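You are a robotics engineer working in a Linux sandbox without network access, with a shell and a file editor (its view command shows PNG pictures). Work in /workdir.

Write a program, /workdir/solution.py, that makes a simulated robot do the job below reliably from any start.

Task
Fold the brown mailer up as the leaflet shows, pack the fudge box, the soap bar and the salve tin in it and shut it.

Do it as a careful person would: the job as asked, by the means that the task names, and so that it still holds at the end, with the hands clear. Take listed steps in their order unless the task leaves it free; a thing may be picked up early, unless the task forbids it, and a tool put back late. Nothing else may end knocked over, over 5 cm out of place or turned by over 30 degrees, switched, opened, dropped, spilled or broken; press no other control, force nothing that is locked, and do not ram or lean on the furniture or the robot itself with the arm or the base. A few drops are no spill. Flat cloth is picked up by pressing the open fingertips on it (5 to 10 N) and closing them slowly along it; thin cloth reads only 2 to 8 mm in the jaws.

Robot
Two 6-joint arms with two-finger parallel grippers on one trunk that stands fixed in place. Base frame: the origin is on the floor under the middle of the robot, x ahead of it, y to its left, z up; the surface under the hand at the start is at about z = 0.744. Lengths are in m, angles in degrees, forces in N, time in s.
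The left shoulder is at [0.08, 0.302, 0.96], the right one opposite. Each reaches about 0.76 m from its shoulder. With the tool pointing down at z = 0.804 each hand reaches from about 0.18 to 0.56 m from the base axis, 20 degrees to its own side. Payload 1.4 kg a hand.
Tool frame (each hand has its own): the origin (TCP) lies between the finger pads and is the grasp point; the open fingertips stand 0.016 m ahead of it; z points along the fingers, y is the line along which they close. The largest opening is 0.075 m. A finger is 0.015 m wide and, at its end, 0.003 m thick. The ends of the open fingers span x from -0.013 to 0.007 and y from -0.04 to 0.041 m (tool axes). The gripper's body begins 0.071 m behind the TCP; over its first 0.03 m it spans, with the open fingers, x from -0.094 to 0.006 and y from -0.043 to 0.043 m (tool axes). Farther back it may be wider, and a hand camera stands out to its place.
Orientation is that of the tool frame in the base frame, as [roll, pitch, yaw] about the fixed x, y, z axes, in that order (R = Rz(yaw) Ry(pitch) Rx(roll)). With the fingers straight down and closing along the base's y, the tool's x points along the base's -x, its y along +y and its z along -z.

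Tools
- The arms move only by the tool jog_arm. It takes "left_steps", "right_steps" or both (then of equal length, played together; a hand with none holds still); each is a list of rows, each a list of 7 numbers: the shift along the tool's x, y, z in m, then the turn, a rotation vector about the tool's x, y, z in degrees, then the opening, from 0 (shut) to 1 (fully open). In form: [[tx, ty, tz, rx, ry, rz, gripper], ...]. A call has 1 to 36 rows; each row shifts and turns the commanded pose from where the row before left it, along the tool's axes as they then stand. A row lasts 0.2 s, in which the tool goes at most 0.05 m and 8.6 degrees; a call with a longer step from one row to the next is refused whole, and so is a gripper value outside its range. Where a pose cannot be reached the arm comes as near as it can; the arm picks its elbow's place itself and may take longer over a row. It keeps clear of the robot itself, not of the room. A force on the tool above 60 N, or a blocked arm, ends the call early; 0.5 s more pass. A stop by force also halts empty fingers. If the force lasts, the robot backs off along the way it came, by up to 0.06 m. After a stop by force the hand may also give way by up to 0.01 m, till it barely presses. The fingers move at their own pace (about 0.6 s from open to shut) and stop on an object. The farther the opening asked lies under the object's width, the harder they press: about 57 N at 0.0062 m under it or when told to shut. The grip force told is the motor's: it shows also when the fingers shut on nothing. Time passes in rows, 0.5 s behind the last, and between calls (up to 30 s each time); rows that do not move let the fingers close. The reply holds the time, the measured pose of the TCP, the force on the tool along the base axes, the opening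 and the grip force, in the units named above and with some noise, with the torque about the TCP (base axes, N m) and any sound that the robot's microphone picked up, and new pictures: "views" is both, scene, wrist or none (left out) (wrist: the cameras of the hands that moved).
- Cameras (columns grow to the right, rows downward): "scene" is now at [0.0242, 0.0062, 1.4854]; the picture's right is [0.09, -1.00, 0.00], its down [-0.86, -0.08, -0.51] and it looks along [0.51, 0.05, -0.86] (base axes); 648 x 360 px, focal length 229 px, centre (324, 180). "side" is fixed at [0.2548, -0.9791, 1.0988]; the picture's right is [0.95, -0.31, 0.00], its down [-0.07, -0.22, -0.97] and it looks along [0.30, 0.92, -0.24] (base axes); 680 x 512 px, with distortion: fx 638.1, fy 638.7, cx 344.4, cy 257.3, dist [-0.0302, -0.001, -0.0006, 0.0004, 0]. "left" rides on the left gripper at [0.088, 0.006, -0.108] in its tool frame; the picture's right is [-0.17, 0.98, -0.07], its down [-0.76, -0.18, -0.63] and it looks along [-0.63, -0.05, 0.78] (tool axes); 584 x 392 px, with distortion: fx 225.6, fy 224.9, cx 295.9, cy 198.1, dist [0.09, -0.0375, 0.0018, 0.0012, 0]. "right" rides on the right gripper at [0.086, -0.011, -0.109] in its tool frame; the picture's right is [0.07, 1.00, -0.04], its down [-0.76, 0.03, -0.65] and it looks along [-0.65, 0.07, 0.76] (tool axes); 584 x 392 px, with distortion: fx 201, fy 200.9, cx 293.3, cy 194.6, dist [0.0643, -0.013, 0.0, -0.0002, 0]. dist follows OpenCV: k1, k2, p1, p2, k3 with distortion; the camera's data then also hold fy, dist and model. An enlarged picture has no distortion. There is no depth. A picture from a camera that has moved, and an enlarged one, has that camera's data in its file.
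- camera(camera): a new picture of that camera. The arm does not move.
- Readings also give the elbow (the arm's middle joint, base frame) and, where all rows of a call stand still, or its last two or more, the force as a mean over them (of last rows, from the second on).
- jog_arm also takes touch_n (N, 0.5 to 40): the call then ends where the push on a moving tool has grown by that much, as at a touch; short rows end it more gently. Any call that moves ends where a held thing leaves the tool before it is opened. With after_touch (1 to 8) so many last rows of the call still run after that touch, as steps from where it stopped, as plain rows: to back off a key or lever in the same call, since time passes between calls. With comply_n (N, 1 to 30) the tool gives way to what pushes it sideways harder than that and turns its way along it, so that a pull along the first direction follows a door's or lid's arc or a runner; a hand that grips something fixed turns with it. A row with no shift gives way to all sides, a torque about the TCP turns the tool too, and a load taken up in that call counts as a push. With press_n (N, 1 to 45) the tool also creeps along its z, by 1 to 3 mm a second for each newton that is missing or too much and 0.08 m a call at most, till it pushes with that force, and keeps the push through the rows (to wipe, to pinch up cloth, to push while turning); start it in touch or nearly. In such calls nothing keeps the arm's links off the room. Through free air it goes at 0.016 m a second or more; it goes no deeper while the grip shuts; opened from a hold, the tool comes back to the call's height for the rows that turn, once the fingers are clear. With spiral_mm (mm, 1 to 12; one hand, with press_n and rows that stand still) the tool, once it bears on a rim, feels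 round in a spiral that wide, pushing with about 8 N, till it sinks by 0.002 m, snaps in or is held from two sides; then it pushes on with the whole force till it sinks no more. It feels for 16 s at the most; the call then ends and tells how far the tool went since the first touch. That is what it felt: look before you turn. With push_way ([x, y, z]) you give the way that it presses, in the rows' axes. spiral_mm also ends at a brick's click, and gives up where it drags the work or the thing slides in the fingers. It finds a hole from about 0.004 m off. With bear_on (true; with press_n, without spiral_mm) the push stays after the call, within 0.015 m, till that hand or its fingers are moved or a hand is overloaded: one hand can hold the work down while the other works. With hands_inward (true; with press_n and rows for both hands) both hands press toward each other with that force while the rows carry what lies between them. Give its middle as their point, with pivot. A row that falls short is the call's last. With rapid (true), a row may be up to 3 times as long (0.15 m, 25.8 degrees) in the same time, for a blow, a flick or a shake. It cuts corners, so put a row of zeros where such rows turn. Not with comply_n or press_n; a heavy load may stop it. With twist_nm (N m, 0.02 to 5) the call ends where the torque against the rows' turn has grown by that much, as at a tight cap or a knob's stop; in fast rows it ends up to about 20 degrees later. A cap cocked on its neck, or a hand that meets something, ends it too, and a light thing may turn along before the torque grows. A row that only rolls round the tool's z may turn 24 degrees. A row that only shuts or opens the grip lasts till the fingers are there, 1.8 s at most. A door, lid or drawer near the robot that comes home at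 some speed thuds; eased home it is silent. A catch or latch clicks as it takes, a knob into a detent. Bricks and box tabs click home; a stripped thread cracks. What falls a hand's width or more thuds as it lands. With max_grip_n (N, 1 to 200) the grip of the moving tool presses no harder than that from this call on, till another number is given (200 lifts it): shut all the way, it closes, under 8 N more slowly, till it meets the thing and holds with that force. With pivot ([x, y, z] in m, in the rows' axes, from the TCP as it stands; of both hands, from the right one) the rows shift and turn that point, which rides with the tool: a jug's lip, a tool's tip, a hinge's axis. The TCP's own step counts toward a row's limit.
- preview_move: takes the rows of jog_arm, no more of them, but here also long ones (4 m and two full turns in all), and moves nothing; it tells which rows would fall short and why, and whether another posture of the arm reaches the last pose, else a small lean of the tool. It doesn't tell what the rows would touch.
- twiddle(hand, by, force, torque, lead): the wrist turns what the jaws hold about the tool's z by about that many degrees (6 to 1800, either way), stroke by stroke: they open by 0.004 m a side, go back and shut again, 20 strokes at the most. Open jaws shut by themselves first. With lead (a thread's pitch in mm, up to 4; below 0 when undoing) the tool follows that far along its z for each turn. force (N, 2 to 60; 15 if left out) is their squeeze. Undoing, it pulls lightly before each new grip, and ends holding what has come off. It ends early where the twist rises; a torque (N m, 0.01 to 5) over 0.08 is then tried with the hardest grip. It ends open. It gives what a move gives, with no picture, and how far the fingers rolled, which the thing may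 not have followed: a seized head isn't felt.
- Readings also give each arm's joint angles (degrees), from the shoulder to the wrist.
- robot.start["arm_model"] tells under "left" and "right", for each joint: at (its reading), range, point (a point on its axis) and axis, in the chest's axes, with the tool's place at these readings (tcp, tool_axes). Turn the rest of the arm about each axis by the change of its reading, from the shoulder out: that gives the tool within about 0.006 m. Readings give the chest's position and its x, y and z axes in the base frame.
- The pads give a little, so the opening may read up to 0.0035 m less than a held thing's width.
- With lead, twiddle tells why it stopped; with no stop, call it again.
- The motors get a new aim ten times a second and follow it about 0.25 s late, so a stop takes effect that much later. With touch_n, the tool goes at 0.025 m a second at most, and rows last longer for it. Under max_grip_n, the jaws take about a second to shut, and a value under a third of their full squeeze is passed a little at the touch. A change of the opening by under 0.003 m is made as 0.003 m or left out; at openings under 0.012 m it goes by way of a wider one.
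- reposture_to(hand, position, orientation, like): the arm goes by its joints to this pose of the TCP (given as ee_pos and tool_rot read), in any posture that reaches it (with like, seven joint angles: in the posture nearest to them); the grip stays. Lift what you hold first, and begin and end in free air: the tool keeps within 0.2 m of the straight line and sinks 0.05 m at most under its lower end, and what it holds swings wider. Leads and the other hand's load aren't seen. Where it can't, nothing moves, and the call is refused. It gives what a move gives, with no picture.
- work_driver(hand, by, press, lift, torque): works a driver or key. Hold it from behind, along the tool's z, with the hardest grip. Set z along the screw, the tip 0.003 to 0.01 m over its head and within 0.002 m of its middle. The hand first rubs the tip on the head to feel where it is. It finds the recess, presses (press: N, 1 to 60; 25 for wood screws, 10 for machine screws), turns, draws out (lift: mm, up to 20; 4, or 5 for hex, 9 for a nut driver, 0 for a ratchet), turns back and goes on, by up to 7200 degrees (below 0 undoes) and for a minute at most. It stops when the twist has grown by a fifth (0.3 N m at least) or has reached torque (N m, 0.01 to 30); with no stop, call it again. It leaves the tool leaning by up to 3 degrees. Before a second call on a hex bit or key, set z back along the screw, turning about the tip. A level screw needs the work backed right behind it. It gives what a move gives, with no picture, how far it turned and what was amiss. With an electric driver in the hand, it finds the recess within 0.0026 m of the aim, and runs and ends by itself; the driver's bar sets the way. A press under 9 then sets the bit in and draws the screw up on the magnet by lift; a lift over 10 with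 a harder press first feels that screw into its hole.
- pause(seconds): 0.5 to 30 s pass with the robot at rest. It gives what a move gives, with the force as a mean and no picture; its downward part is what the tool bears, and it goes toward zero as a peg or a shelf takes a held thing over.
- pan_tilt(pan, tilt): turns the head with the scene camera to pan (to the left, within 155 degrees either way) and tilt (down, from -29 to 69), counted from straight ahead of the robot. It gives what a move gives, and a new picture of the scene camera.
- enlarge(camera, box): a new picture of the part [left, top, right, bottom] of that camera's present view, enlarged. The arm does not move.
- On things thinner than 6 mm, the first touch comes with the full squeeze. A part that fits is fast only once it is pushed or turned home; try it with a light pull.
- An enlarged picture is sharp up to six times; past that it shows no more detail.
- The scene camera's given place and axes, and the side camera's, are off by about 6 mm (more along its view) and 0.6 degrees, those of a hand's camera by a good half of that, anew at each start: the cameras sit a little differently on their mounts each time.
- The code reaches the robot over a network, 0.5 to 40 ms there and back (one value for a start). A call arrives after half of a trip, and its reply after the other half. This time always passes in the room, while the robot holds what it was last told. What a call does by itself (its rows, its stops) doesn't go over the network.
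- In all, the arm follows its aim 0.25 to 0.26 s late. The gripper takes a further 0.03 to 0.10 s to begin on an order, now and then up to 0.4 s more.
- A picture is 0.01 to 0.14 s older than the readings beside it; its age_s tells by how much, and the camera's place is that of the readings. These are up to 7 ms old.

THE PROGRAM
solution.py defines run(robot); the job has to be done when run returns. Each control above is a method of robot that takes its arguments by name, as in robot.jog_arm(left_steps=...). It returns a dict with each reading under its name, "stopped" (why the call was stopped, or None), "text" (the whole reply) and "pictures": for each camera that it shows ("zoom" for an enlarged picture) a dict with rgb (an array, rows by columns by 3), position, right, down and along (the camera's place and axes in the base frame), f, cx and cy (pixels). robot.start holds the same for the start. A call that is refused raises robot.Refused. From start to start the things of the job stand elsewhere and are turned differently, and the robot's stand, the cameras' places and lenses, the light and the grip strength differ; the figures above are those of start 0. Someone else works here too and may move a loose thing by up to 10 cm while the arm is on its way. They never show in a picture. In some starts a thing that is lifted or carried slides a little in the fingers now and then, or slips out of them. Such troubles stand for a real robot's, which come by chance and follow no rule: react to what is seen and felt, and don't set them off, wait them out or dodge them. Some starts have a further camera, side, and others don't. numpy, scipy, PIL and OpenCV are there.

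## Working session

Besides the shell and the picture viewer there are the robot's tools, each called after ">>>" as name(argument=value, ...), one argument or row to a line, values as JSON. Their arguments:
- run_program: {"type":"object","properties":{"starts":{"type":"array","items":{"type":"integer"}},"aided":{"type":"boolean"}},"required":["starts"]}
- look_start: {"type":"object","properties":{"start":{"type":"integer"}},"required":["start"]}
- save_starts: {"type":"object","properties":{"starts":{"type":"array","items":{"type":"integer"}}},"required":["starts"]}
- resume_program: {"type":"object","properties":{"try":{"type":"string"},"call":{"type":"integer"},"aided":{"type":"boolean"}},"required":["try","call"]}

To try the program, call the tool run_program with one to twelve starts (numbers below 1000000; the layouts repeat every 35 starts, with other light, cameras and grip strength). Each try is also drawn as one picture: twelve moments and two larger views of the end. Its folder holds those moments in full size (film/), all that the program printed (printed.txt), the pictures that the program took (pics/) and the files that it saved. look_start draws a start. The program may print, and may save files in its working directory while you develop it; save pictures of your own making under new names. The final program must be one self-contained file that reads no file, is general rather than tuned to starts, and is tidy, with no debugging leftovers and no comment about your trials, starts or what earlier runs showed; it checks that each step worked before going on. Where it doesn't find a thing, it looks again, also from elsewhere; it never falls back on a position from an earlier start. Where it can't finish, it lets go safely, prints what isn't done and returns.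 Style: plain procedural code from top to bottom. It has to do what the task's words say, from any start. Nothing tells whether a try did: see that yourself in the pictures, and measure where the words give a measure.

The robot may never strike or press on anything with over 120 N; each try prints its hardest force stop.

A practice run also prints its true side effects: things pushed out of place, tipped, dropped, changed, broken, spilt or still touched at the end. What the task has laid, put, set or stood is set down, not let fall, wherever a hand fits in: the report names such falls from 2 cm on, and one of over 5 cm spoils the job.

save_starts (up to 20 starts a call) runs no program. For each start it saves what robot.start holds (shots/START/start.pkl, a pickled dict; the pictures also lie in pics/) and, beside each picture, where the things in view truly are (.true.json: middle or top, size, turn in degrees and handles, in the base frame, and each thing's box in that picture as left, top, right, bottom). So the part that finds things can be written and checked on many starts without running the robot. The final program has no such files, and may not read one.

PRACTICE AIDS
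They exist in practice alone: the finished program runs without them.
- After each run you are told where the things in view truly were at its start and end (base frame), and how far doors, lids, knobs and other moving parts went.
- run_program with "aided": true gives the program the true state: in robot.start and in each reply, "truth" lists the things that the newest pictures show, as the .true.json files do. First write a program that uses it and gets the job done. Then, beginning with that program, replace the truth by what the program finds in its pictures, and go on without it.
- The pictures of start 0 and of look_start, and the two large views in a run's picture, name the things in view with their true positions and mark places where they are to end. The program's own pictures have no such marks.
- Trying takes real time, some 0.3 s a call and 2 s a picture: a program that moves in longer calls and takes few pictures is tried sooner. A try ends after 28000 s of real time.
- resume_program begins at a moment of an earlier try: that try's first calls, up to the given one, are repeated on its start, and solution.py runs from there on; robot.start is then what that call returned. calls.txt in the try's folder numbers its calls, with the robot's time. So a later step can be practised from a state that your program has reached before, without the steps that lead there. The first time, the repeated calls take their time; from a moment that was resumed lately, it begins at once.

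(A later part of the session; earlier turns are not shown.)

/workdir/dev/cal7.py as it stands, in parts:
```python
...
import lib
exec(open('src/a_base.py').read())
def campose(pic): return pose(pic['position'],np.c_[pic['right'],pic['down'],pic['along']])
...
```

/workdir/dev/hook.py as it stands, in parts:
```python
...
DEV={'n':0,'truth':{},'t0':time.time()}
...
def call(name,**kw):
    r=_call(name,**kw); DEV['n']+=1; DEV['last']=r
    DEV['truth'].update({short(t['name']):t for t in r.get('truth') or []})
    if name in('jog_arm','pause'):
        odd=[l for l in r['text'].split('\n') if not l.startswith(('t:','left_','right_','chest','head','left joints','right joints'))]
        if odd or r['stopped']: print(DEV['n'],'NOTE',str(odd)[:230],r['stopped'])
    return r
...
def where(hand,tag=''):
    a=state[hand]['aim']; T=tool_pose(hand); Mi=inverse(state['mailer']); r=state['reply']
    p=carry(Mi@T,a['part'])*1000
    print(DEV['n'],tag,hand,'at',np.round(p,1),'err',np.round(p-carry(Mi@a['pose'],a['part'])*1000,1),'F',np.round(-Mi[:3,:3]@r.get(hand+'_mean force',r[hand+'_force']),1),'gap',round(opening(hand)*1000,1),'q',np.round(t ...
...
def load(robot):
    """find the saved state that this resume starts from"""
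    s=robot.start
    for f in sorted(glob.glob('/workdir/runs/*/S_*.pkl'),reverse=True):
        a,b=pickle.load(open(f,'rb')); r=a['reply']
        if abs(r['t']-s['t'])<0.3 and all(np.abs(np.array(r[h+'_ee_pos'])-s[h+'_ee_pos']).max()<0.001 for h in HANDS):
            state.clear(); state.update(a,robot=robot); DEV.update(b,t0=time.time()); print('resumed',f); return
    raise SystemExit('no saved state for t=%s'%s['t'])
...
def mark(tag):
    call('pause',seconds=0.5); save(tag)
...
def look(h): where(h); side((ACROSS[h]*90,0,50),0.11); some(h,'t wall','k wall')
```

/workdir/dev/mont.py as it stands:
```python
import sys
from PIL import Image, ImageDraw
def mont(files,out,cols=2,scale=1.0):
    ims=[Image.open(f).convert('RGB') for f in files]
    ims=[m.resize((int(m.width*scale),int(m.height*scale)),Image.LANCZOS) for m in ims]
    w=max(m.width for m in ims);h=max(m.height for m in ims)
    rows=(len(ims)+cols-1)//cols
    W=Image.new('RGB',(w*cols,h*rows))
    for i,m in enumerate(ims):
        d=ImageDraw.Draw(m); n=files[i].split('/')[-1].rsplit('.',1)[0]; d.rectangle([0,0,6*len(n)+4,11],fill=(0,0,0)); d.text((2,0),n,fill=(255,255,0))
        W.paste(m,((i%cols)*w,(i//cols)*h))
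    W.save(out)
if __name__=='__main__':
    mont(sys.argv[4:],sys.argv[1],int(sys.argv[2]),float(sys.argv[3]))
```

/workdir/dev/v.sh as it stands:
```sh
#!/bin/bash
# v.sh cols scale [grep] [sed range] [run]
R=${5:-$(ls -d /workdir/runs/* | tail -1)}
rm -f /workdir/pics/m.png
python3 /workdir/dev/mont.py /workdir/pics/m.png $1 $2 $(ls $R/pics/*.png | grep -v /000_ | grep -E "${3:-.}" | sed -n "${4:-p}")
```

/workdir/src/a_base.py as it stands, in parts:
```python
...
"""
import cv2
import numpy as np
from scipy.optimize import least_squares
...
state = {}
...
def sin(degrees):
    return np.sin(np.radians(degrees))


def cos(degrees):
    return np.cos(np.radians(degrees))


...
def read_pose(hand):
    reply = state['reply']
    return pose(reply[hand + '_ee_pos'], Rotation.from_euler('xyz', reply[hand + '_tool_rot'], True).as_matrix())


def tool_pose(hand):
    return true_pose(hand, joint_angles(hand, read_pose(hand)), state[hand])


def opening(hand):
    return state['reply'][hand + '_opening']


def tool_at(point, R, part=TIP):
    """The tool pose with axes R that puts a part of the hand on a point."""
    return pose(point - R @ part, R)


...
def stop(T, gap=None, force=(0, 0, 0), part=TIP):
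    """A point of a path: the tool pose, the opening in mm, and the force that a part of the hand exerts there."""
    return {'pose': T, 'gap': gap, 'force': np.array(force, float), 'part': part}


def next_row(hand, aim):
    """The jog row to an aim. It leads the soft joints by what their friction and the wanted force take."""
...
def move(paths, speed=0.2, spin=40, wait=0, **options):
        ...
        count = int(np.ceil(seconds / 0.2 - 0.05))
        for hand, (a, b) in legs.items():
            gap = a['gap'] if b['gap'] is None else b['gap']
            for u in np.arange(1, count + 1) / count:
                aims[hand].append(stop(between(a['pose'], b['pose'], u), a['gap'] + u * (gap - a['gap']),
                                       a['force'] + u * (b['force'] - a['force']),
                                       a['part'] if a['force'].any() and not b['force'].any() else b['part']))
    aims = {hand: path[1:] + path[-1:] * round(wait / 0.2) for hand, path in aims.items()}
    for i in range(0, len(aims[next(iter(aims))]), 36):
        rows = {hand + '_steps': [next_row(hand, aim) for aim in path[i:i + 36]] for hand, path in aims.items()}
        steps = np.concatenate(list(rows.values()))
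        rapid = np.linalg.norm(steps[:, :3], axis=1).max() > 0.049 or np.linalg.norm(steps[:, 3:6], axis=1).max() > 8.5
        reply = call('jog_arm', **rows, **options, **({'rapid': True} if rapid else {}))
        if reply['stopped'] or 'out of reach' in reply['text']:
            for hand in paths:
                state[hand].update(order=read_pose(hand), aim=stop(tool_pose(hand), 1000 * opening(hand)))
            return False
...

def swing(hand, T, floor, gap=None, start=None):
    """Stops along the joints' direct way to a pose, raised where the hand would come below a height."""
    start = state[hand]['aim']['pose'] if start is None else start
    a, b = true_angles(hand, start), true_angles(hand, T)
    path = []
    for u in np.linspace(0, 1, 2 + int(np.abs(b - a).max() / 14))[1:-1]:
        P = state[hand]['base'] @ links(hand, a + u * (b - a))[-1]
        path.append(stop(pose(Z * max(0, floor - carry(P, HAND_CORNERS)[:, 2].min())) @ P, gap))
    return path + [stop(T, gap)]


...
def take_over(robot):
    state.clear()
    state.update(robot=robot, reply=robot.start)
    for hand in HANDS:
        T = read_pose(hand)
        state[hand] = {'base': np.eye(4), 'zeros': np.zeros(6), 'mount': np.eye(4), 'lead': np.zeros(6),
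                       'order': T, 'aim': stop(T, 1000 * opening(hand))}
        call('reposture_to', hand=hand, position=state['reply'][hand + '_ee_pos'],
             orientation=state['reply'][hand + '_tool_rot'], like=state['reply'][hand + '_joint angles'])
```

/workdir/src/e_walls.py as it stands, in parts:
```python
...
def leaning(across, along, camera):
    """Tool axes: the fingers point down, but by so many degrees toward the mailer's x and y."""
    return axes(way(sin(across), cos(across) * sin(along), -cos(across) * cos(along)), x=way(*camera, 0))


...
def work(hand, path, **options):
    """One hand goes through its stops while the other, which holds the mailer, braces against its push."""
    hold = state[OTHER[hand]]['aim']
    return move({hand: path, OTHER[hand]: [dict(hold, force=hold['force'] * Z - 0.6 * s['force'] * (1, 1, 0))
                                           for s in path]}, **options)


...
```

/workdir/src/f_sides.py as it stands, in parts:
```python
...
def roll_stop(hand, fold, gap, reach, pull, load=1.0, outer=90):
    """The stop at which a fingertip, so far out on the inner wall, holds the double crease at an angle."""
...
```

```bash
cd /workdir && ls runs | tail -5 && cat runs/068_start8/printed.txt | tail -30 && dev/v.sh 4 0.5 zoom && cat dev/dry.py
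```

```text
064_start8
065_start8
066_start8
067_start8
068_start8
resumed /workdir/runs/067_start8/S_up.pkl
177  left at [-161.6   -3.6   65.5] err [ 0.9 -0.6 -1.3] F [ 1.  -0.6 -1.7] gap 0.0 q [  7.  21. 135.  -7.  58.  23.]
     lfe=88 low=45 fw=91 lwt=4 liw=15 lbe=84 bw=88 lw=1 rwt=-0
181  left at [-87.9  -4.4  93.9] err [ 4.8 -1.4  1.1] F [ 2.7  0.4 -1. ] gap 0.0 q [ 27.  16. 127.   5.  83.  34.]
     lfe=90 low=90 fw=91 lwt=8 liw=19 lbe=90 bw=87 lw=1 rwt=-0
SAVED low at call 185 t=293 real=14
186  left at [-73.7  -4.8  84.7] err [ 5.5 -1.8 -0.3] F [ 2.7  0.2 -2.2] gap 15.9 q [ 33.  19. 122.  10.  93.  34.]
     lfe=90 low=90 fw=91 lwt=34 liw=32 lbe=90 bw=87 lw=1 rwt=-0
190  left at [-67.9  -4.   74. ] err [ 6.  -1.  -2.3] F [-2.6 -2.8 -2.2] gap 49.9 q [ 35.  22. 119.  15. 101.  33.]
     lfe=89 low=88 fw=91 lwt=61 liw=32 lbe=89 bw=87 lw=1 rwt=-0
194  left at [-71.1  -5.3  61.1] err [ 1.3 -2.3 -5.2] F [ 0.  -0.7 -4.7] gap 49.9 q [ 37.  25. 117.  16. 105.  33.]
     lfe=89 low=85 fw=91 lwt=84 liw=33 lbe=89 bw=87 lw=1 rwt=-0
198  left at [-72.5  -5.4  59.3] err [ 1.  -2.4 -0.4] F [ 1.6 -0.1 -8.1] gap 36.8 q [ 38.  26. 116.  16. 106.  34.]
     lfe=89 low=85 fw=91 lwt=82 liw=40 lbe=89 bw=87 lw=1 rwt=-0
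202 NOTE ['stopped in row 11 (left hand): the held thing left the tool; the commanded pose is now the measured one'] stopped in row 11 (left hand): the held thing left the tool; the commanded pose is now the measured one
202  left at [-92.1  -3.   52.7] err [0. 0. 0.] F [ 1.3  0.2 -0.7] gap 13.1 q [ 37.  27. 117.  14. 105.  34.]
     lfe=90 low=90 fw=91 lwt=83 liw=82 lbe=90 bw=87 lw=1 rwt=-0
206  left at [-88.5  -1.9  51.9] err [0.7 1.1 4.8] F [ 1.7  1.9 -5.8] gap 13.1 q [ 37.  26. 118.  13. 106.  34.]
     lfe=90 low=90 fw=91 lwt=81 liw=86 lbe=90 bw=87 lw=1 rwt=-0
210  left at [-91.4  -2.1  52. ] err [-1.5  0.9  4.9] F [ 6.2  3.1 -3.9] gap 12.4 q [ 37.  27. 117.  14. 106.  34.]
     lfe=91 low=90 fw=91 lwt=80 liw=87 lbe=91 bw=87 lw=1 rwt=-0
214  left at [-85.7   0.5  51.3] err [4.2 3.5 4.2] F [ 1.2  0.8 -2.4] gap 39.6 q [ 38.  27. 117.  13. 106.  34.]
     lfe=89 low=85 fw=91 lwt=66 liw=65 lbe=89 bw=87 lw=1 rwt=-0
# offline checker: runs the program's moves without a robot; logs leeway and clearances
import glob
for _f in sorted(glob.glob('/workdir/src/*.py')): exec(compile(open(_f).read(),_f,'exec'))
from scipy.spatial import cKDTree
np.set_printoptions(precision=3,suppress=True,linewidth=170)
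LOG=[]
def _box(x,y,z,d=8):
    g=[np.linspace(a,b,max(2,int((b-a)/d)+1)) for a,b in (x,y,z)]; P=np.stack(np.meshgrid(*g),-1).reshape(-1,3)
    return P[np.any([(P[:,i]==g[i][0])|(P[:,i]==g[i][-1]) for i in range(3)],0)]
_F=[]
for h in (0,3,6,10,14,18,23,28,34,40,47,54,62,67,73):
    lo=np.interp(h,(0,40,62,73),(-9.5,-47,-95,-100)); t=np.interp(h,(0,28,73),(2.3,6.5,27))
    for x in np.linspace(lo,4,max(3,int((4-lo)/5))):
        for y in (0,t/2,t): _F.append((x,y,16-h))
_F=np.array(_F)
_B=np.r_[_box((-94,6),(-48,48),(-87,-57)),_box((-76,-12),(-32,32),(-200,-87),12),_box((76,112),(-22,22),(-135,-92)),_box((6,80),(-8,8),(-125,-110))]
def cloud(gap): return np.r_[_F+(0,gap/2,0),(_F+(0,gap/2,0))*(1,-1,1),_B]/1000
def arm_cloud(hand,aim):
    fr=links(hand,true_angles(hand,aim['pose'])); return np.array([a[:3,3]*(1-u)+b[:3,3]*u for a,b in ((fr[2],fr[3]),(fr[3],fr[4]),(fr[4],fr[4]@pose(mm(55,0,0)))) for u in np.linspace(0,1,8)])
def panel_clear(P,place,folds,skip=()):
    out={}
    for n,T in panel_poses(place,folds).items():
        if n is None or n in skip: continue
        p=carry(inverse(T),P); c=PANELS[n]['outline']; o=unit(np.cross(np.roll(c,-1,0)-c,Z))
        d=np.maximum((p@o.T-(c*o).sum(1)).max(1),0); out[n]=np.hypot(d,np.maximum(np.abs(p[:,2]-0.0015)-0.0015,0)).min()*1000
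    return out
_nr=next_row
def next_row(hand,aim):
    r=_nr(hand,aim); LOG.append((hand,aim,state[hand]['order'],state[OTHER[hand]]['aim'],state['mailer'],dict(state['folds']),state.get('tag'))); return r
def call(name,**kw):
    r={'stopped':None,'text':'','t':0}
    for h in HANDS:
        q=true_angles(h,state[h]['aim']['pose']); T=links(h,q-sag(h,q))[-1]
        r.update({h+'_ee_pos':T[:3,3],h+'_tool_rot':Rotation.from_matrix(T[:3,:3]).as_euler('xyz',True),h+'_opening':state[h]['aim']['gap']/1000})
    state['reply']=r; return r
def fresh(x,y,yaw,folds={}):
    state.clear(); LOG.clear(); state.update(table=0.744,mailer=pose((x,y,0.744),turn(Z,yaw)),folds=dict(folds))
    for h in HANDS:
        T=tool_at((0.36,0.3*SIDE[h],0.894),axes((0.2,-0.3*SIDE[h],-1),x=-X))
        state[h]={'base':np.eye(4),'zeros':np.zeros(6),'mount':np.eye(4),'lead':np.zeros(6),'order':T,'aim':stop(T,75)}
    call('')
def worst():
    return min((min(leeway(h,a['pose']),leeway(h,o)),h,t,tuple(np.round(true_angles(h,o)).astype(int).tolist())) for h,a,o,_,_,_,t in LOG)
def report(skip={}):
    tags=[]
    for e in LOG:
        if (e[6],e[0]) not in tags: tags.append((e[6],e[0]))
    for t,h in tags:
        E=[e for e in LOG if (e[6],e[0])==(t,h)]; hh=[];tb=[];pc={}
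        lw=min((min(leeway(h,e[1]['pose']),leeway(h,e[2])),np.round(true_angles(h,e[2])).astype(int).tolist()) for e in E)
        for _,a,o,b,M,fo,_ in E:
            c=cloud(a['gap']); P=carry(a['pose'],c); Q=carry(b['pose'],cloud(b['gap'])); tq=cKDTree(Q); A=arm_cloud(h,a)
            hh.append(1000*min(tq.query(P)[0].min(),tq.query(A)[0].min()-0.04,cKDTree(arm_cloud(OTHER[h],b)).query(A)[0].min()-0.08)); tb.append(1000*(P[c[:,2]<-0.03,2].min()-0.744))
            for n,v in panel_clear(P[c[:,2]<0.005],M,{**fo,**a.get('folds',{})},skip.get(t,())).items(): pc[n]=min(v,pc.get(n,999))
            for n,v in panel_clear(A,M,{**fo,**a.get('folds',{})}).items(): pc['ARM '+n]=min(v-40,pc.get('ARM '+n,999))
            tb.append(1000*(A[:,2].min()-0.744)-40)
        print(t,h,len(E),'leeway %.0f'%lw[0],lw[1],'hands %.0f table %.0f'%(min(hh),min(tb)),{n:round(v) for n,v in pc.items() if v<12})
def some(*a): pass
def where(*a): pass
def eye(*a): pass
def side(*a): pass
def look(*a): pass
```

View /workdir/pics/m.png

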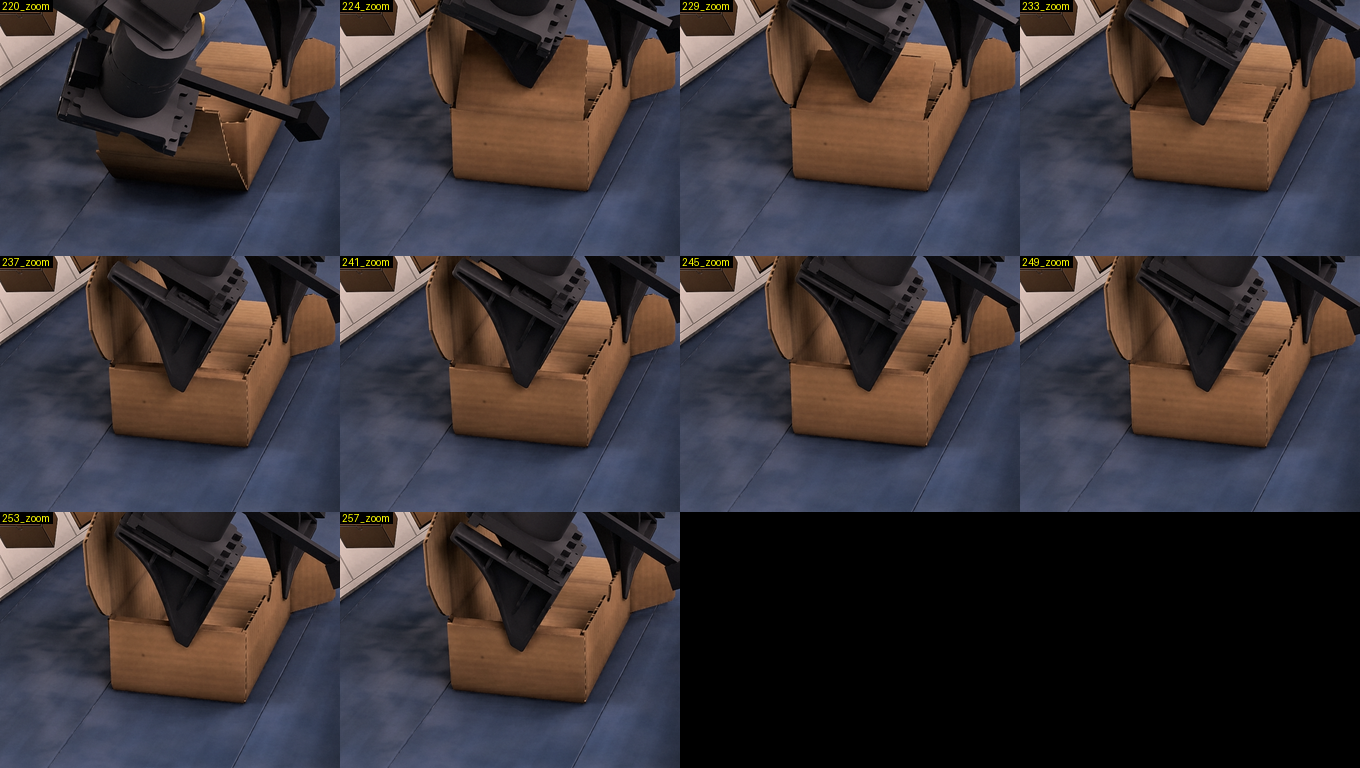

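View /workdir/start0/pics/000_scene.png

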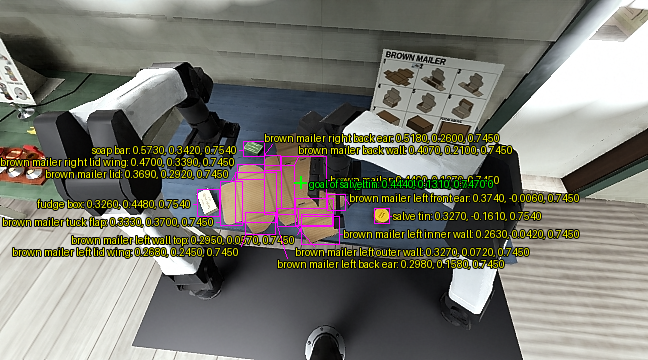

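```bash
cd /workdir && cat > solution.py <<'EOF'
exec(open('/workdir/dev/hook.py').read())
def run(robot):
    load(robot); h='left'; s=ACROSS[h]; DEV['trace']=0; r=20
    def at(f): return roll_stop(h,f,np.interp(f,(45,80,105,125),(0,50,50,32)),r,np.interp(f,(80,120),(0,0.5)),np.interp(f,(20,45),(0.4,1)))
    work(h,[at(f) for f in range(24,121,8)]+[roll_stop(h,f,9.5+r*sin(f),r,0.6,(180-f)/55) for f in range(128,141,4)],wait=0.6); look(h); mark('half')
    R=leaning(0,28,(0,-1))
    def g(x,z,gap,F=(0,0,0)): return stop(tool_at(on(s*x,-3,z),R),gap,F)
    work(h,[g(90,52,18)],wait=0.6); look(h)
    work(h,[g(90,40,18),g(90,15,18)],wait=0.6,speed=0.05); look(h)
    work(h,[g(95,18,0)],wait=1.6); look(h)
    work(h,[g(95,18,30)],wait=0.6); look(h)
EOF
```

```text
(no output)
```

>>> resume_program(
  try="068_start8",
  call=185,
  aided=true,
)

```text
start 8: the program ran to its end; ended at 308 s after 21 calls; force stops 0; side effects: farm box front is still touched; farm box left inner is still touched; picture: runs/069_start8/film.png
truly, at the start (base frame, m): brown mailer middle [0.368, 0.042, 0.74], turned 1.0 degrees; fudge box middle [0.269, 0.498, 0.75], turned 164.0 degrees; brown mailer inside top [0.368, 0.046, 0.742], turned 1.0 degrees; soap bar middle [0.511, 0.309, 0.749], turned 45.0 degrees; salve tin middle [0.492, -0.259, 0.748], turned 139.0 degrees; brown mailer left front ear middle [0.248, -0.05, 0.74], turned to -0.0 degrees (shut 90.0, open 0.0); brown mailer left outer wall middle [0.237, 0.04, 0.74], turned to -0.0 degrees (shut 90.0, open 0.0); brown mailer front wall middle [0.369, -0.049, 0.74], turned to 0.0 degrees (shut 90.0, open 0.0); brown mailer left wall top middle [0.201, 0.039, 0.74], turned to -0.0 degrees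 (shut 90.0, open 0.0); brown mailer left inner wall middle [0.166, 0.038, 0.74], turned to -0.0 degrees (shut 90.0, open 0.0); brown mailer left back ear middle [0.245, 0.13, 0.74], turned to 0.0 degrees (shut 90.0, open 0.0); brown mailer lid middle [0.364, 0.223, 0.74], turned to -0.0 degrees (shut 90.0, open 0.0); brown mailer back wall middle [0.366, 0.134, 0.74], turned to -0.0 degrees (shut 90.0, open 0.0); brown mailer left lid wing middle [0.253, 0.222, 0.74], turned to 0.0 degrees (shut 90.0, open 0.0); brown mailer tuck flap middle [0.363, 0.31, 0.74], turned to -0.0 degrees (shut 90.0, open 0.0); brown mailer right front ear middle [0.491, -0.046, 0.74], turned to -0.0 degrees (shut 90.0, open 0.0)
truly, at the end (base frame, m): brown mailer middle [0.396, -0.012, 0.74], turned -90.0 degrees; fudge box middle [0.269, 0.498, 0.75], turned 164.0 degrees; brown mailer inside top [0.4, -0.012, 0.742], turned -90.0 degrees; soap bar middle [0.525, 0.309, 0.749], turned 51.0 degrees; salve tin middle [0.486, -0.271, 0.748], turned 142.0 degrees; brown mailer left inner wall middle [0.396, 0.068, 0.776], turned to 62.9 degrees (shut 90.0, open 0.0); brown mailer left outer wall middle [0.396, 0.087, 0.773], turned to 89.0 degrees (shut 90.0, open 0.0); brown mailer left wall top middle [0.396, 0.084, 0.805], turned to 94.0 degrees (shut 90.0, open 0.0); brown mailer left front ear middle [0.364, 0.083, 0.771], turned to 89.5 degrees (shut 90.0, open 0.0); brown mailer left back ear middle [0.431, 0.083, 0.773], turned to 89.4 degrees (shut 90.0, open 0.0); brown mailer right front ear middle [0.319, -0.126, 0.772], turned to -42.9 degrees (shut 90.0, open 0.0); brown mailer front wall middle [0.338, -0.012, 0.773], turned to 91.2 degrees (shut 90.0, open 0.0); brown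 mailer right outer wall middle [0.395, -0.143, 0.74], turned to 0.1 degrees (shut 90.0, open 0.0); brown mailer back wall middle [0.457, -0.012, 0.773], turned to 87.3 degrees (shut 90.0, open 0.0); brown mailer left lid wing middle [0.46, 0.099, 0.863], turned to 1.3 degrees (shut 90.0, open 0.0); brown mailer right wall top middle [0.395, -0.179, 0.741], turned to -0.2 degrees (shut 90.0, open 0.0)
truly, parts that move: brown mailer left front ear turns from 90 (shut) to 0 (open) degrees: -0 at the start, -0 to 90.1 on the way, 89.5 at the end; brown mailer left outer wall turns from 90 (shut) to 0 (open) degrees: -0 at the start, -0 to 90.4 on the way, 89 at the end; brown mailer front wall turns from 90 (shut) to 0 (open) degrees: 0 at the start, 0 to 91.3 on the way, 91.2 at the end; brown mailer left wall top turns from 90 (shut) to 0 (open) degrees: -0 at the start, -0 to 96.5 on the way, 94 at the end; brown mailer left inner wall turns from 90 (shut) to 0 (open) degrees: -0 at the start, -0 to 70.8 on the way, 62.9 at the end; brown mailer left back ear turns from 90 (shut) to 0 (open) degrees: 0 at the start, 0 to 90.4 on the way, 89.4 at the end; brown mailer lid turns from 90 (shut) to 0 (open) degrees: -0 at the start, -0 to 0.3 on the way, 0.3 at the end; brown mailer back wall turns from 90 (shut) to 0 (open) degrees: -0 at the start, -0 to 88.2 on the way, 87.3 at the end
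resumed /workdir/runs/068_start8/S_low.pkl
186  left at [-81.5  -3.5  51.8] err [-4.1 -0.5 -1. ] F [-0.7  0.1 -4.4] gap 22.3 q [ 38.  27. 116.  15. 107.  34.]
     lfe=90 low=88 fw=91 lwt=84 liw=64 lbe=89 bw=87 lw=1 rwt=-0
SAVED half at call 190 t=299 real=21
191  left at [-79.3  -3.8  52. ] err [-0.5 -0.8 -0. ] F [-0.2 -0.2 -1.7] gap 17.0 q [ 38.  27. 116.  15. 106.  34.]
     lfe=90 low=90 fw=91 lwt=93 liw=65 lbe=90 bw=87 lw=1 rwt=-0
195  left at [-89.7  -0.5  43.3] err [ 0.3  2.5 28.3] F [  4.4   7.8 -20.1] gap 17.9 q [ 38.  28. 117.  12. 107.  34.]
     lfe=90 low=90 fw=91 lwt=96 liw=64 lbe=90 bw=87 lw=1 rwt=-0
199  left at [-91.5   0.2  43.6] err [ 3.5  3.2 25.6] F [  4.5   8.  -20. ] gap 16.1 q [ 37.  28. 118.  11. 106.  34.]
     lfe=90 low=90 fw=91 lwt=91 liw=71 lbe=90 bw=87 lw=1 rwt=-0
203  left at [-88.    3.   26.5] err [7.  6.  8.5] F [-0.2  1.  -5. ] gap 30.1 q [ 37.  31. 119.   6. 106.  34.]
     lfe=90 low=89 fw=91 lwt=94 liw=63 lbe=89 bw=87 lw=1 rwt=-0
```

```bash
cd /workdir && cat > solution.py <<'EOF'
exec(open('/workdir/dev/hook.py').read())
def run(robot):
    load(robot); h='left'; s=ACROSS[h]; DEV['trace']=0; r=20
    def g(x,z,gap,F=(0,0,0),tilt=0): return stop(tool_at(on(s*x,-3,z),leaning(s*tilt,28,(0,-1))),gap,F)
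    work(h,[g(91,52,17)],wait=3); look(h)
    def arc(f,r,tilt=0,extra=0):
        x=91.4-r*sin(f)+1.5*cos(f); z=67+r*cos(f)+1.5*sin(f); gap=(99.8-x)*cos(tilt)+(65-z)*sin(tilt)-extra
        return g(x+gap/2,z,gap,tilt=tilt)
    work(h,[g(85,53,30),g(72,53,58),arc(118,50)],wait=0.6); look(h); mark('regrip')
    work(h,[arc(f,50,np.interp(f,(125,160),(0,6))) for f in range(124,161,4)],wait=0.6); look(h)
    work(h,[arc(f,50,6) for f in range(164,181,4)],wait=1); look(h)
    work(h,[arc(180,50,6,5)],wait=1); look(h)
    work(h,[g(95,17,0)],wait=1); look(h)
    work(h,[g(95,18,40)],wait=0.6); look(h)
EOF
```

```text
(no output)
```

>>> resume_program(
  try="069_start8",
  call=190,
  aided=true,
)

```text
start 8: the program ran to its end; ended at 318 s after 29 calls; force stops 0; side effects: farm box front is still touched; farm box left inner is still touched; picture: runs/070_start8/film.png
truly, at the start (base frame, m): brown mailer middle [0.368, 0.042, 0.74], turned 1.0 degrees; fudge box middle [0.269, 0.498, 0.75], turned 164.0 degrees; brown mailer inside top [0.368, 0.046, 0.742], turned 1.0 degrees; soap bar middle [0.511, 0.309, 0.749], turned 45.0 degrees; salve tin middle [0.492, -0.259, 0.748], turned 139.0 degrees; brown mailer left front ear middle [0.248, -0.05, 0.74], turned to -0.0 degrees (shut 90.0, open 0.0); brown mailer left outer wall middle [0.237, 0.04, 0.74], turned to -0.0 degrees (shut 90.0, open 0.0); brown mailer front wall middle [0.369, -0.049, 0.74], turned to 0.0 degrees (shut 90.0, open 0.0); brown mailer left wall top middle [0.201, 0.039, 0.74], turned to -0.0 degrees (shut 90.0, open 0.0); brown mailer left inner wall middle [0.166, 0.038, 0.74], turned to -0.0 degrees (shut 90.0, open 0.0); brown mailer left back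 ear middle [0.245, 0.13, 0.74], turned to 0.0 degrees (shut 90.0, open 0.0); brown mailer lid middle [0.364, 0.223, 0.74], turned to -0.0 degrees (shut 90.0, open 0.0); brown mailer back wall middle [0.366, 0.134, 0.74], turned to -0.0 degrees (shut 90.0, open 0.0); brown mailer left lid wing middle [0.253, 0.222, 0.74], turned to 0.0 degrees (shut 90.0, open 0.0); brown mailer tuck flap middle [0.363, 0.31, 0.74], turned to -0.0 degrees (shut 90.0, open 0.0); brown mailer right front ear middle [0.491, -0.046, 0.74], turned to -0.0 degrees (shut 90.0, open 0.0)
truly, at the end (base frame, m): brown mailer middle [0.398, -0.013, 0.74], turned -91.0 degrees; fudge box middle [0.269, 0.498, 0.75], turned 164.0 degrees; brown mailer inside top [0.402, -0.013, 0.742], turned -91.0 degrees; soap bar middle [0.525, 0.309, 0.749], turned 51.0 degrees; salve tin middle [0.486, -0.271, 0.748], turned 142.0 degrees; brown mailer left outer wall middle [0.399, 0.086, 0.773], turned to 88.7 degrees (shut 90.0, open 0.0); brown mailer left inner wall middle [0.399, 0.07, 0.778], turned to 98.1 degrees (shut 90.0, open 0.0); brown mailer left front ear middle [0.367, 0.082, 0.771], turned to 89.5 degrees (shut 90.0, open 0.0); brown mailer left wall top middle [0.399, 0.083, 0.807], turned to 63.2 degrees (shut 90.0, open 0.0); brown mailer left back ear middle [0.433, 0.082, 0.773], turned to 89.4 degrees (shut 90.0, open 0.0); brown mailer right front ear middle [0.321, -0.127, 0.772], turned to -42.9 degrees (shut 90.0, open 0.0); brown mailer front wall middle [0.34, -0.013, 0.773], turned to 91.3 degrees (shut 90.0, open 0.0); brown mailer right outer wall middle [0.397, -0.144, 0.741], turned to 0.2 degrees (shut 90.0, open 0.0); brown mailer back wall middle [0.458, -0.014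, 0.773], turned to 87.1 degrees (shut 90.0, open 0.0); brown mailer left lid wing middle [0.463, 0.097, 0.863], turned to 1.3 degrees (shut 90.0, open 0.0); brown mailer right wall top middle [0.396, -0.18, 0.741], turned to -0.2 degrees (shut 90.0, open 0.0)
truly, parts that move: brown mailer left front ear turns from 90 (shut) to 0 (open) degrees: -0 at the start, -0 to 90 on the way, 89.5 at the end; brown mailer left outer wall turns from 90 (shut) to 0 (open) degrees: -0 at the start, -0 to 90.4 on the way, 88.7 at the end; brown mailer front wall turns from 90 (shut) to 0 (open) degrees: 0 at the start, 0 to 91.3 on the way, 91.3 at the end; brown mailer left wall top turns from 90 (shut) to 0 (open) degrees: -0 at the start, -0 to 90.2 on the way, 63.2 at the end; brown mailer left inner wall turns from 90 (shut) to 0 (open) degrees: -0 at the start, -0 to 119.5 on the way, 98.1 at the end; brown mailer left back ear turns from 90 (shut) to 0 (open) degrees: 0 at the start, 0 to 90 on the way, 89.4 at the end; brown mailer lid turns from 90 (shut) to 0 (open) degrees: -0 at the start, -0 to 0.3 on the way, 0.3 at the end; brown mailer back wall turns from 90 (shut) to 0 (open) degrees: -0 at the start, -0 to 87.3 on the way, 87.1 at the end
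resumed /workdir/runs/069_start8/S_half.pkl
191  left at [-80.8  -3.1  52.1] err [-1.  -0.1  0.1] F [-0.3 -0.2 -1.2] gap 15.9 q [ 38.  27. 117.  15. 107.  34.]
     lfe=90 low=90 fw=91 lwt=90 liw=70 lbe=90 bw=87 lw=1 rwt=-0
195  left at [-74.3  -1.7  48.2] err [-1.2  1.3  3.4] F [ 0.4  0.1 -2. ] gap 53.1 q [ 40.  29. 113.  16. 107.  36.]
     lfe=90 low=88 fw=91 lwt=72 liw=50 lbe=89 bw=87 lw=1 rwt=-0
SAVED regrip at call 199 t=306 real=24
200  left at [-87.9   1.4  28.4] err [0.7 4.4 7.9] F [ 1.8  0.8 -2.3] gap 29.9 q [ 41.  34. 112.  16. 113.  35.]
     lfe=90 low=89 fw=91 lwt=73 liw=88 lbe=90 bw=87 lw=1 rwt=-0
204 NOTE ['stopped in row 6 (left hand): the held thing left the tool; the commanded pose is now the measured one'] stopped in row 6 (left hand): the held thing left the tool; the commanded pose is now the measured one
204  left at [-96.7   4.4  27. ] err [0. 0. 0.] F [-0.1 -0.   0.5] gap 14.5 q [ 40.  33. 113.  14. 113.  34.]
     lfe=90 low=90 fw=91 lwt=69 liw=110 lbe=90 bw=87 lw=1 rwt=-0
208  left at [-93.2   4.   25.7] err [1.6 7.  8.7] F [ 2.8  1.4 -8.7] gap 11.7 q [ 40.  34. 113.  14. 112.  35.]
     lfe=90 low=90 fw=91 lwt=68 liw=112 lbe=90 bw=87 lw=1 rwt=-0
212  left at [-93.1   5.2  26.6] err [1.9 8.2 9.6] F [-1.  -1.5 -4.4] gap 8.3 q [ 37.  31. 119.   7. 107.  34.]
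     lfe=90 low=90 fw=91 lwt=60 liw=120 lbe=90 bw=87 lw=1 rwt=-0
216  left at [-91.9   0.   19.2] err [3.1 3.  1.2] F [ 0.2  0.9 -1.7] gap 40.3 q [ 37.  32. 119.   6. 105.  33.]
     lfe=90 low=89 fw=91 lwt=63 liw=98 lbe=89 bw=87 lw=1 rwt=-0
```

```bash
cd /workdir && python3 - <<'EOF'
import re
p='src/a_base.py'; s=open(p).read()
old=s[s.index("    for i in range(0, len(aims[next(iter(aims))]), 36):"):s.index("def swing(")]
new='''    while len(aims[next(iter(aims))]):
        rows = {hand + '_steps': [next_row(hand, aim) for aim in path[:36]] for hand, path in aims.items()}
        steps = np.concatenate(list(rows.values()))
        rapid = np.linalg.norm(steps[:, :3], axis=1).max() > 0.049 or np.linalg.norm(steps[:, 3:6], axis=1).max() > 8.5
        reply = call('jog_arm', **rows, **options, **({'rapid': True} if rapid else {}))
        done = 36
        if reply['stopped'] or 'out of reach' in reply['text']:
            for hand in paths:
                state[hand].update(order=read_pose(hand), aim=stop(tool_pose(hand), 1000 * opening(hand)))
            flap_gave = re.search(r'row (\\d+).*held thing left', reply['stopped'] or '')
            if state['carrying'] or not flap_gave:
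                return False
            done = int(flap_gave.group(1))
        aims = {hand: path[done:] or path[-1:] * bool(reply['stopped']) for hand, path in aims.items()}
    return True


'''
s=s.replace(old,new).replace("import cv2\n","import re\n\nimport cv2\n").replace("state.update(robot=robot, reply=robot.start)","state.update(robot=robot, reply=robot.start, carrying=False)")
open(p,'w').write(s)
p='dev/hook.py'; s=open(p).read()
s=s.replace("state.clear(); state.update(a,robot=robot);","state.clear(); state.update(carrying=False); state.update(a,robot=robot);")
open(p,'w').write(s)
EOF
cat > solution.py <<'EOF'
exec(open('/workdir/dev/hook.py').read())
def run(robot):
    load(robot); h='left'; s=ACROSS[h]; DEV['trace']=0; r=20
    def g(x,z,gap,F=(0,0,0),tilt=0,y=10): return stop(tool_at(on(s*x,y,z),leaning(s*tilt,36,(0,-1))),gap,F)
    def arc(f,r,tilt=0,extra=0,F=0):
        x=91.4-r*sin(f)+1.5*cos(f); z=67+r*cos(f)+1.5*sin(f); gap=(99.8-x)*cos(tilt)+(65-z)*sin(tilt)-extra
        return g(x+gap/2,z,gap,tilt=tilt,F=(0,0,-F))
    work(h,[g(66,53,70),arc(116,54)],wait=0.6); look(h)
    work(h,[arc(f,54,F=3) for f in range(124,177,4)],wait=0.6); look(h); where('right')
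    work(h,[g(95,8,12,(0,0,-5))],wait=1); look(h)
    work(h,[g(95,8,12,(0,0,-12))],wait=1); look(h)
    work(h,[g(95,8,9,(0,0,-20))],wait=1); look(h);  where('right')
    work(h,[g(95,12,9),g(95,18,40)],wait=0.6); look(h)
EOF
```

```text
(no output)
```

>>> resume_program(
  try="070_start8",
  call=199,
  aided=true,
)

```text
start 8: the program ran to its end; ended at 321 s after 24 calls; force stops 0; side effects: farm box front is still touched; farm box left side is still touched; farm box left roll is still touched; farm box left inner is still touched; picture: runs/071_start8/film.png
truly, at the start (base frame, m): brown mailer middle [0.368, 0.042, 0.74], turned 1.0 degrees; fudge box middle [0.269, 0.498, 0.75], turned 164.0 degrees; brown mailer inside top [0.368, 0.046, 0.742], turned 1.0 degrees; soap bar middle [0.511, 0.309, 0.749], turned 45.0 degrees; salve tin middle [0.492, -0.259, 0.748], turned 139.0 degrees; brown mailer left front ear middle [0.248, -0.05, 0.74], turned to -0.0 degrees (shut 90.0, open 0.0); brown mailer left outer wall middle [0.237, 0.04, 0.74], turned to -0.0 degrees (shut 90.0, open 0.0); brown mailer front wall middle [0.369, -0.049, 0.74], turned to 0.0 degrees (shut 90.0, open 0.0); brown mailer left wall top middle [0.201, 0.039, 0.74], turned to -0.0 degrees (shut 90.0, open 0.0); brown mailer left inner wall middle [0.166, 0.038, 0.74], turned to -0.0 degrees (shut 90.0, open 0.0); brown mailer left back ear middle [0.245, 0.13, 0.74], turned to 0.0 degrees (shut 90.0, open 0.0); brown mailer lid middle [0.364, 0.223, 0.74], turned to -0.0 degrees (shut 90.0, open 0.0); brown mailer back wall middle [0.366, 0.134, 0.74], turned to -0.0 degrees (shut 90.0, open 0.0); brown mailer left lid wing middle [0.253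, 0.222, 0.74], turned to 0.0 degrees (shut 90.0, open 0.0); brown mailer tuck flap middle [0.363, 0.31, 0.74], turned to -0.0 degrees (shut 90.0, open 0.0); brown mailer right front ear middle [0.491, -0.046, 0.74], turned to -0.0 degrees (shut 90.0, open 0.0)
truly, at the end (base frame, m): brown mailer middle [0.398, -0.013, 0.74], turned -91.0 degrees; fudge box middle [0.269, 0.498, 0.75], turned 164.0 degrees; brown mailer inside top [0.402, -0.013, 0.742], turned -91.0 degrees; soap bar middle [0.525, 0.309, 0.749], turned 51.0 degrees; salve tin middle [0.486, -0.271, 0.748], turned 142.0 degrees; brown mailer left inner wall middle [0.4, 0.077, 0.804], turned to 99.7 degrees (shut 90.0, open 0.0); brown mailer left outer wall middle [0.4, 0.097, 0.771], turned to 69.4 degrees (shut 90.0, open 0.0); brown mailer left wall top middle [0.4, 0.109, 0.805], turned to 17.9 degrees (shut 90.0, open 0.0); brown mailer left front ear middle [0.368, 0.083, 0.771], turned to 88.6 degrees (shut 90.0, open 0.0); brown mailer left back ear middle [0.434, 0.083, 0.773], turned to 87.2 degrees (shut 90.0, open 0.0); brown mailer right front ear middle [0.319, -0.125, 0.772], turned to -42.9 degrees (shut 90.0, open 0.0); brown mailer front wall middle [0.339, -0.012, 0.773], turned to 91.1 degrees (shut 90.0, open 0.0); brown mailer right outer wall middle [0.395, -0.144, 0.74], turned to 0.1 degrees (shut 90.0, open 0.0); brown mailer left lid wing middle [0.464, 0.097, 0.863], turned to 1.3 degrees (shut 90.0, open 0.0); brown mailer back wall middle [0.458, -0.014, 0.773], turned to 87.4 degrees (shut 90.0, open 0.0); brown mailer right wall top middle [0.395, -0.18, 0.741], turned to -0.2 degrees (shut 90.0, open 0.0)
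truly, parts that move: brown mailer left front ear turns from 90 (shut) to 0 (open) degrees: -0 at the start, -0 to 89.9 on the way, 88.6 at the end; brown mailer left outer wall turns from 90 (shut) to 0 (open) degrees: -0 at the start, -0 to 90.3 on the way, 69.4 at the end; brown mailer front wall turns from 90 (shut) to 0 (open) degrees: 0 at the start, 0 to 91.3 on the way, 91.1 at the end; brown mailer left wall top turns from 90 (shut) to 0 (open) degrees: -0 at the start, -0 to 90.2 on the way, 17.9 at the end; brown mailer left inner wall turns from 90 (shut) to 0 (open) degrees: -0 at the start, -0 to 99.7 on the way, 99.7 at the end; brown mailer left back ear turns from 90 (shut) to 0 (open) degrees: 0 at the start, 0 to 87.2 on the way, 87.2 at the end; brown mailer lid turns from 90 (shut) to 0 (open) degrees: -0 at the start, -0 to 0.3 on the way, 0.3 at the end; brown mailer back wall turns from 90 (shut) to 0 (open) degrees: -0 at the start, -0 to 87.4 on the way, 87.4 at the end
resumed /workdir/runs/070_start8/S_regrip.pkl
200  left at [-83.8   4.8  43.4] err [-12.8  -5.2  -1.3] F [ 0.8  0.9 -5.1] gap 62.8 q [ 41.  29. 118.   7. 114.  34.]
     lfe=89 low=76 fw=91 lwt=16 liw=96 lbe=89 bw=87 lw=1 rwt=-0
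204  left at [-91.8   7.5  39.3] err [ 1.1 -2.5 26.1] F [  0.4  11.4 -23.2] gap 62.6 q [ 40.  28. 123.   1. 114.  33.]
     lfe=89 low=70 fw=91 lwt=19 liw=99 lbe=87 bw=87 lw=1 rwt=-0
207  right at [ 59.1 -61.9  33.1] err [ 4.2 -4.1 -4.9] F [ -0.    0.2 -16. ] gap 2.3 q [ 34.  24. 124.  16.  65. -52.]
208  left at [-92.8   7.4  37.1] err [ 2.2 -2.6 29.1] F [  0.4  13.6 -29.6] gap 62.6 q [ 40.  28. 123.  -0. 114.  33.]
     lfe=89 low=70 fw=91 lwt=18 liw=99 lbe=87 bw=87 lw=1 rwt=-0
212  left at [-93.7   5.3  34. ] err [ 1.3 -4.7 26. ] F [  1.   14.2 -34.5] gap 62.6 q [ 40.  29. 124.  -0. 114.  33.]
     lfe=89 low=70 fw=91 lwt=18 liw=99 lbe=87 bw=87 lw=1 rwt=-0
216  left at [-95.6   2.2  31.3] err [-0.6 -7.8 23.3] F [  1.   13.  -40.7] gap 62.6 q [ 40.  29. 124.  -0. 114.  33.]
     lfe=89 low=70 fw=91 lwt=18 liw=100 lbe=87 bw=87 lw=1 rwt=-0
219  right at [ 58.8 -61.8  33.1] err [ 3.9 -4.  -4.9] F [  0.9   0.  -15.1] gap 2.3 q [ 35.  24. 124.  16.  65. -52.]
220  left at [-91.8  10.1  40.6] err [ 3.2  0.1 22.6] F [  1.5  10.9 -14.7] gap 62.6 q [ 40.  28. 124.  -1. 113.  32.]
     lfe=89 low=69 fw=91 lwt=18 liw=100 lbe=87 bw=87 lw=1 rwt=-0
```

```bash
cd /workdir && cat > solution.py <<'EOF'
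exec(open('/workdir/dev/hook.py').read())
def run(robot):
    load(robot); h='left'; s=ACROSS[h]; DEV['trace']=0; r=20
    def g(x,z,gap,F=(0,0,0),tilt=0,y=5): return stop(tool_at(on(s*x,y,z),leaning(s*tilt,36,(0,-1))),gap,F)
    def arc(f,r,tilt=0,extra=0,F=0):
        x=91.4-r*sin(f)+1.5*cos(f); z=67+r*cos(f)+1.5*sin(f); gap=(99.8-x)*cos(tilt)+(65-z)*sin(tilt)-extra
        return g(x+gap/2,z,gap,tilt=tilt,F=(0,0,-F))
    work(h,[arc(f,48,F=3) for f in range(124,177,4)],wait=0.6); look(h); where('right')
    work(h,[g(94,8,14,(0,0,-5))],wait=1); look(h)
    work(h,[g(95,8,11,(0,0,-12))],wait=1); look(h)
    work(h,[g(95,8,7,(0,0,-20))],wait=1); look(h);  where('right')
    work(h,[g(95,12,9),g(95,18,40)],wait=0.6); look(h)
EOF
```

```text
(no output)
```

>>> resume_program(
  try="070_start8",
  call=199,
  aided=true,
)

```text
start 8: the program ran to its end; ended at 319 s after 20 calls; force stops 0; side effects: farm box front is still touched; picture: runs/072_start8/film.png
truly, at the start (base frame, m): brown mailer middle [0.368, 0.042, 0.74], turned 1.0 degrees; fudge box middle [0.269, 0.498, 0.75], turned 164.0 degrees; brown mailer inside top [0.368, 0.046, 0.742], turned 1.0 degrees; soap bar middle [0.511, 0.309, 0.749], turned 45.0 degrees; salve tin middle [0.492, -0.259, 0.748], turned 139.0 degrees; brown mailer left front ear middle [0.248, -0.05, 0.74], turned to -0.0 degrees (shut 90.0, open 0.0); brown mailer left outer wall middle [0.237, 0.04, 0.74], turned to -0.0 degrees (shut 90.0, open 0.0); brown mailer front wall middle [0.369, -0.049, 0.74], turned to 0.0 degrees (shut 90.0, open 0.0); brown mailer left wall top middle [0.201, 0.039, 0.74], turned to -0.0 degrees (shut 90.0, open 0.0); brown mailer left inner wall middle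 [0.166, 0.038, 0.74], turned to -0.0 degrees (shut 90.0, open 0.0); brown mailer left back ear middle [0.245, 0.13, 0.74], turned to 0.0 degrees (shut 90.0, open 0.0); brown mailer lid middle [0.364, 0.223, 0.74], turned to -0.0 degrees (shut 90.0, open 0.0); brown mailer back wall middle [0.366, 0.134, 0.74], turned to -0.0 degrees (shut 90.0, open 0.0); brown mailer left lid wing middle [0.253, 0.222, 0.74], turned to 0.0 degrees (shut 90.0, open 0.0); brown mailer tuck flap middle [0.363, 0.31, 0.74], turned to -0.0 degrees (shut 90.0, open 0.0); brown mailer right front ear middle [0.491, -0.046, 0.74], turned to -0.0 degrees (shut 90.0, open 0.0)
truly, at the end (base frame, m): brown mailer middle [0.396, -0.012, 0.74], turned -90.0 degrees; fudge box middle [0.269, 0.498, 0.75], turned 164.0 degrees; brown mailer inside top [0.4, -0.012, 0.742], turned -90.0 degrees; soap bar middle [0.525, 0.309, 0.749], turned 51.0 degrees; salve tin middle [0.486, -0.271, 0.748], turned 142.0 degrees; brown mailer left outer wall middle [0.397, 0.086, 0.773], turned to 89.7 degrees (shut 90.0, open 0.0); brown mailer left inner wall middle [0.397, 0.079, 0.775], turned to 102.8 degrees (shut 90.0, open 0.0); brown mailer left front ear middle [0.365, 0.083, 0.771], turned to 89.5 degrees (shut 90.0, open 0.0); brown mailer left wall top middle [0.397, 0.083, 0.806], turned to 76.4 degrees (shut 90.0, open 0.0); brown mailer left back ear middle [0.431, 0.083, 0.773], turned to 89.5 degrees (shut 90.0, open 0.0); brown mailer right front ear middle [0.319, -0.126, 0.772], turned to -42.9 degrees (shut 90.0, open 0.0); brown mailer front wall middle [0.338, -0.012, 0.773], turned to 91.2 degrees (shut 90.0, open 0.0); brown mailer right outer wall middle [0.395, -0.143, 0.74],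 turned to 0.1 degrees (shut 90.0, open 0.0); brown mailer back wall middle [0.457, -0.012, 0.773], turned to 87.0 degrees (shut 90.0, open 0.0); brown mailer left lid wing middle [0.461, 0.099, 0.863], turned to 1.3 degrees (shut 90.0, open 0.0); brown mailer right wall top middle [0.395, -0.179, 0.741], turned to -0.2 degrees (shut 90.0, open 0.0)
truly, parts that move: brown mailer left front ear turns from 90 (shut) to 0 (open) degrees: -0 at the start, -0 to 90 on the way, 89.5 at the end; brown mailer left outer wall turns from 90 (shut) to 0 (open) degrees: -0 at the start, -0 to 90.4 on the way, 89.7 at the end; brown mailer front wall turns from 90 (shut) to 0 (open) degrees: 0 at the start, 0 to 91.3 on the way, 91.2 at the end; brown mailer left wall top turns from 90 (shut) to 0 (open) degrees: -0 at the start, -0 to 76.4 on the way, 76.4 at the end; brown mailer left inner wall turns from 90 (shut) to 0 (open) degrees: -0 at the start, -0 to 108.2 on the way, 102.8 at the end; brown mailer left back ear turns from 90 (shut) to 0 (open) degrees: 0 at the start, 0 to 90 on the way, 89.5 at the end; brown mailer lid turns from 90 (shut) to 0 (open) degrees: -0 at the start, -0 to 0.3 on the way, 0.3 at the end; brown mailer back wall turns from 90 (shut) to 0 (open) degrees: -0 at the start, -0 to 87.3 on the way, 87 at the end
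resumed /workdir/runs/070_start8/S_regrip.pkl
200  left at [-93.2  -0.7  16.9] err [-0.1 -5.7 -2.3] F [ 0.2  1.2 -6.5] gap 14.0 q [ 39.  31. 125.  -3. 111.  33.]
     lfe=90 low=90 fw=91 lwt=69 liw=106 lbe=90 bw=87 lw=1 rwt=-0
203  right at [ 59.1 -62.3  33.2] err [ 4.2 -4.6 -4.8] F [  0.    0.2 -15. ] gap 2.3 q [ 35.  24. 124.  16.  65. -52.]
204  left at [-93.6  -0.5  14. ] err [ 0.4 -5.5  6. ] F [  1.8   4.1 -13.1] gap 13.8 q [ 39.  31. 125.  -4. 111.  34.]
     lfe=90 low=90 fw=91 lwt=69 liw=106 lbe=90 bw=87 lw=1 rwt=-0
208  left at [-94.2  -1.    8.8] err [ 0.8 -6.   0.8] F [  0.8   1.7 -16. ] gap 12.2 q [ 39.  32. 126.  -6. 110.  33.]
     lfe=90 low=90 fw=91 lwt=69 liw=108 lbe=90 bw=87 lw=1 rwt=-0
212  left at [-98.3  -5.3   4.7] err [ -3.3 -10.3  -3.3] F [  0.7   1.8 -23. ] gap 9.0 q [ 39.  32. 126.  -5. 110.  34.]
     lfe=90 low=90 fw=91 lwt=73 liw=107 lbe=90 bw=87 lw=1 rwt=-0
215  right at [ 59.1 -62.2  33.2] err [ 4.2 -4.5 -4.8] F [  1.    0.3 -14.2] gap 2.3 q [ 35.  24. 124.  16.  65. -52.]
216  left at [-95.2   4.2  17.5] err [-0.2 -0.8 -0.5] F [-0.2  0.6  1.1] gap 39.8 q [ 39.  31. 125.  -4. 111.  33.]
     lfe=90 low=90 fw=91 lwt=76 liw=103 lbe=90 bw=87 lw=1 rwt=-0
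```

```bash
cd /workdir && cat >> solution.py <<'EOF'
    mark('in')
    work(h,[g(95,85,40),g(95,85,0),g(94,74,0)],wait=0.6); look(h)
    for F in (3,8,15,25):
        work(h,[g(94,68,0,(0,0,-F))],wait=1); look(h)
    work(h,[g(94,68,0),g(94,88,0)],wait=1); look(h)
    print(state['reply']['text'])
EOF
```

```text
(no output)
```

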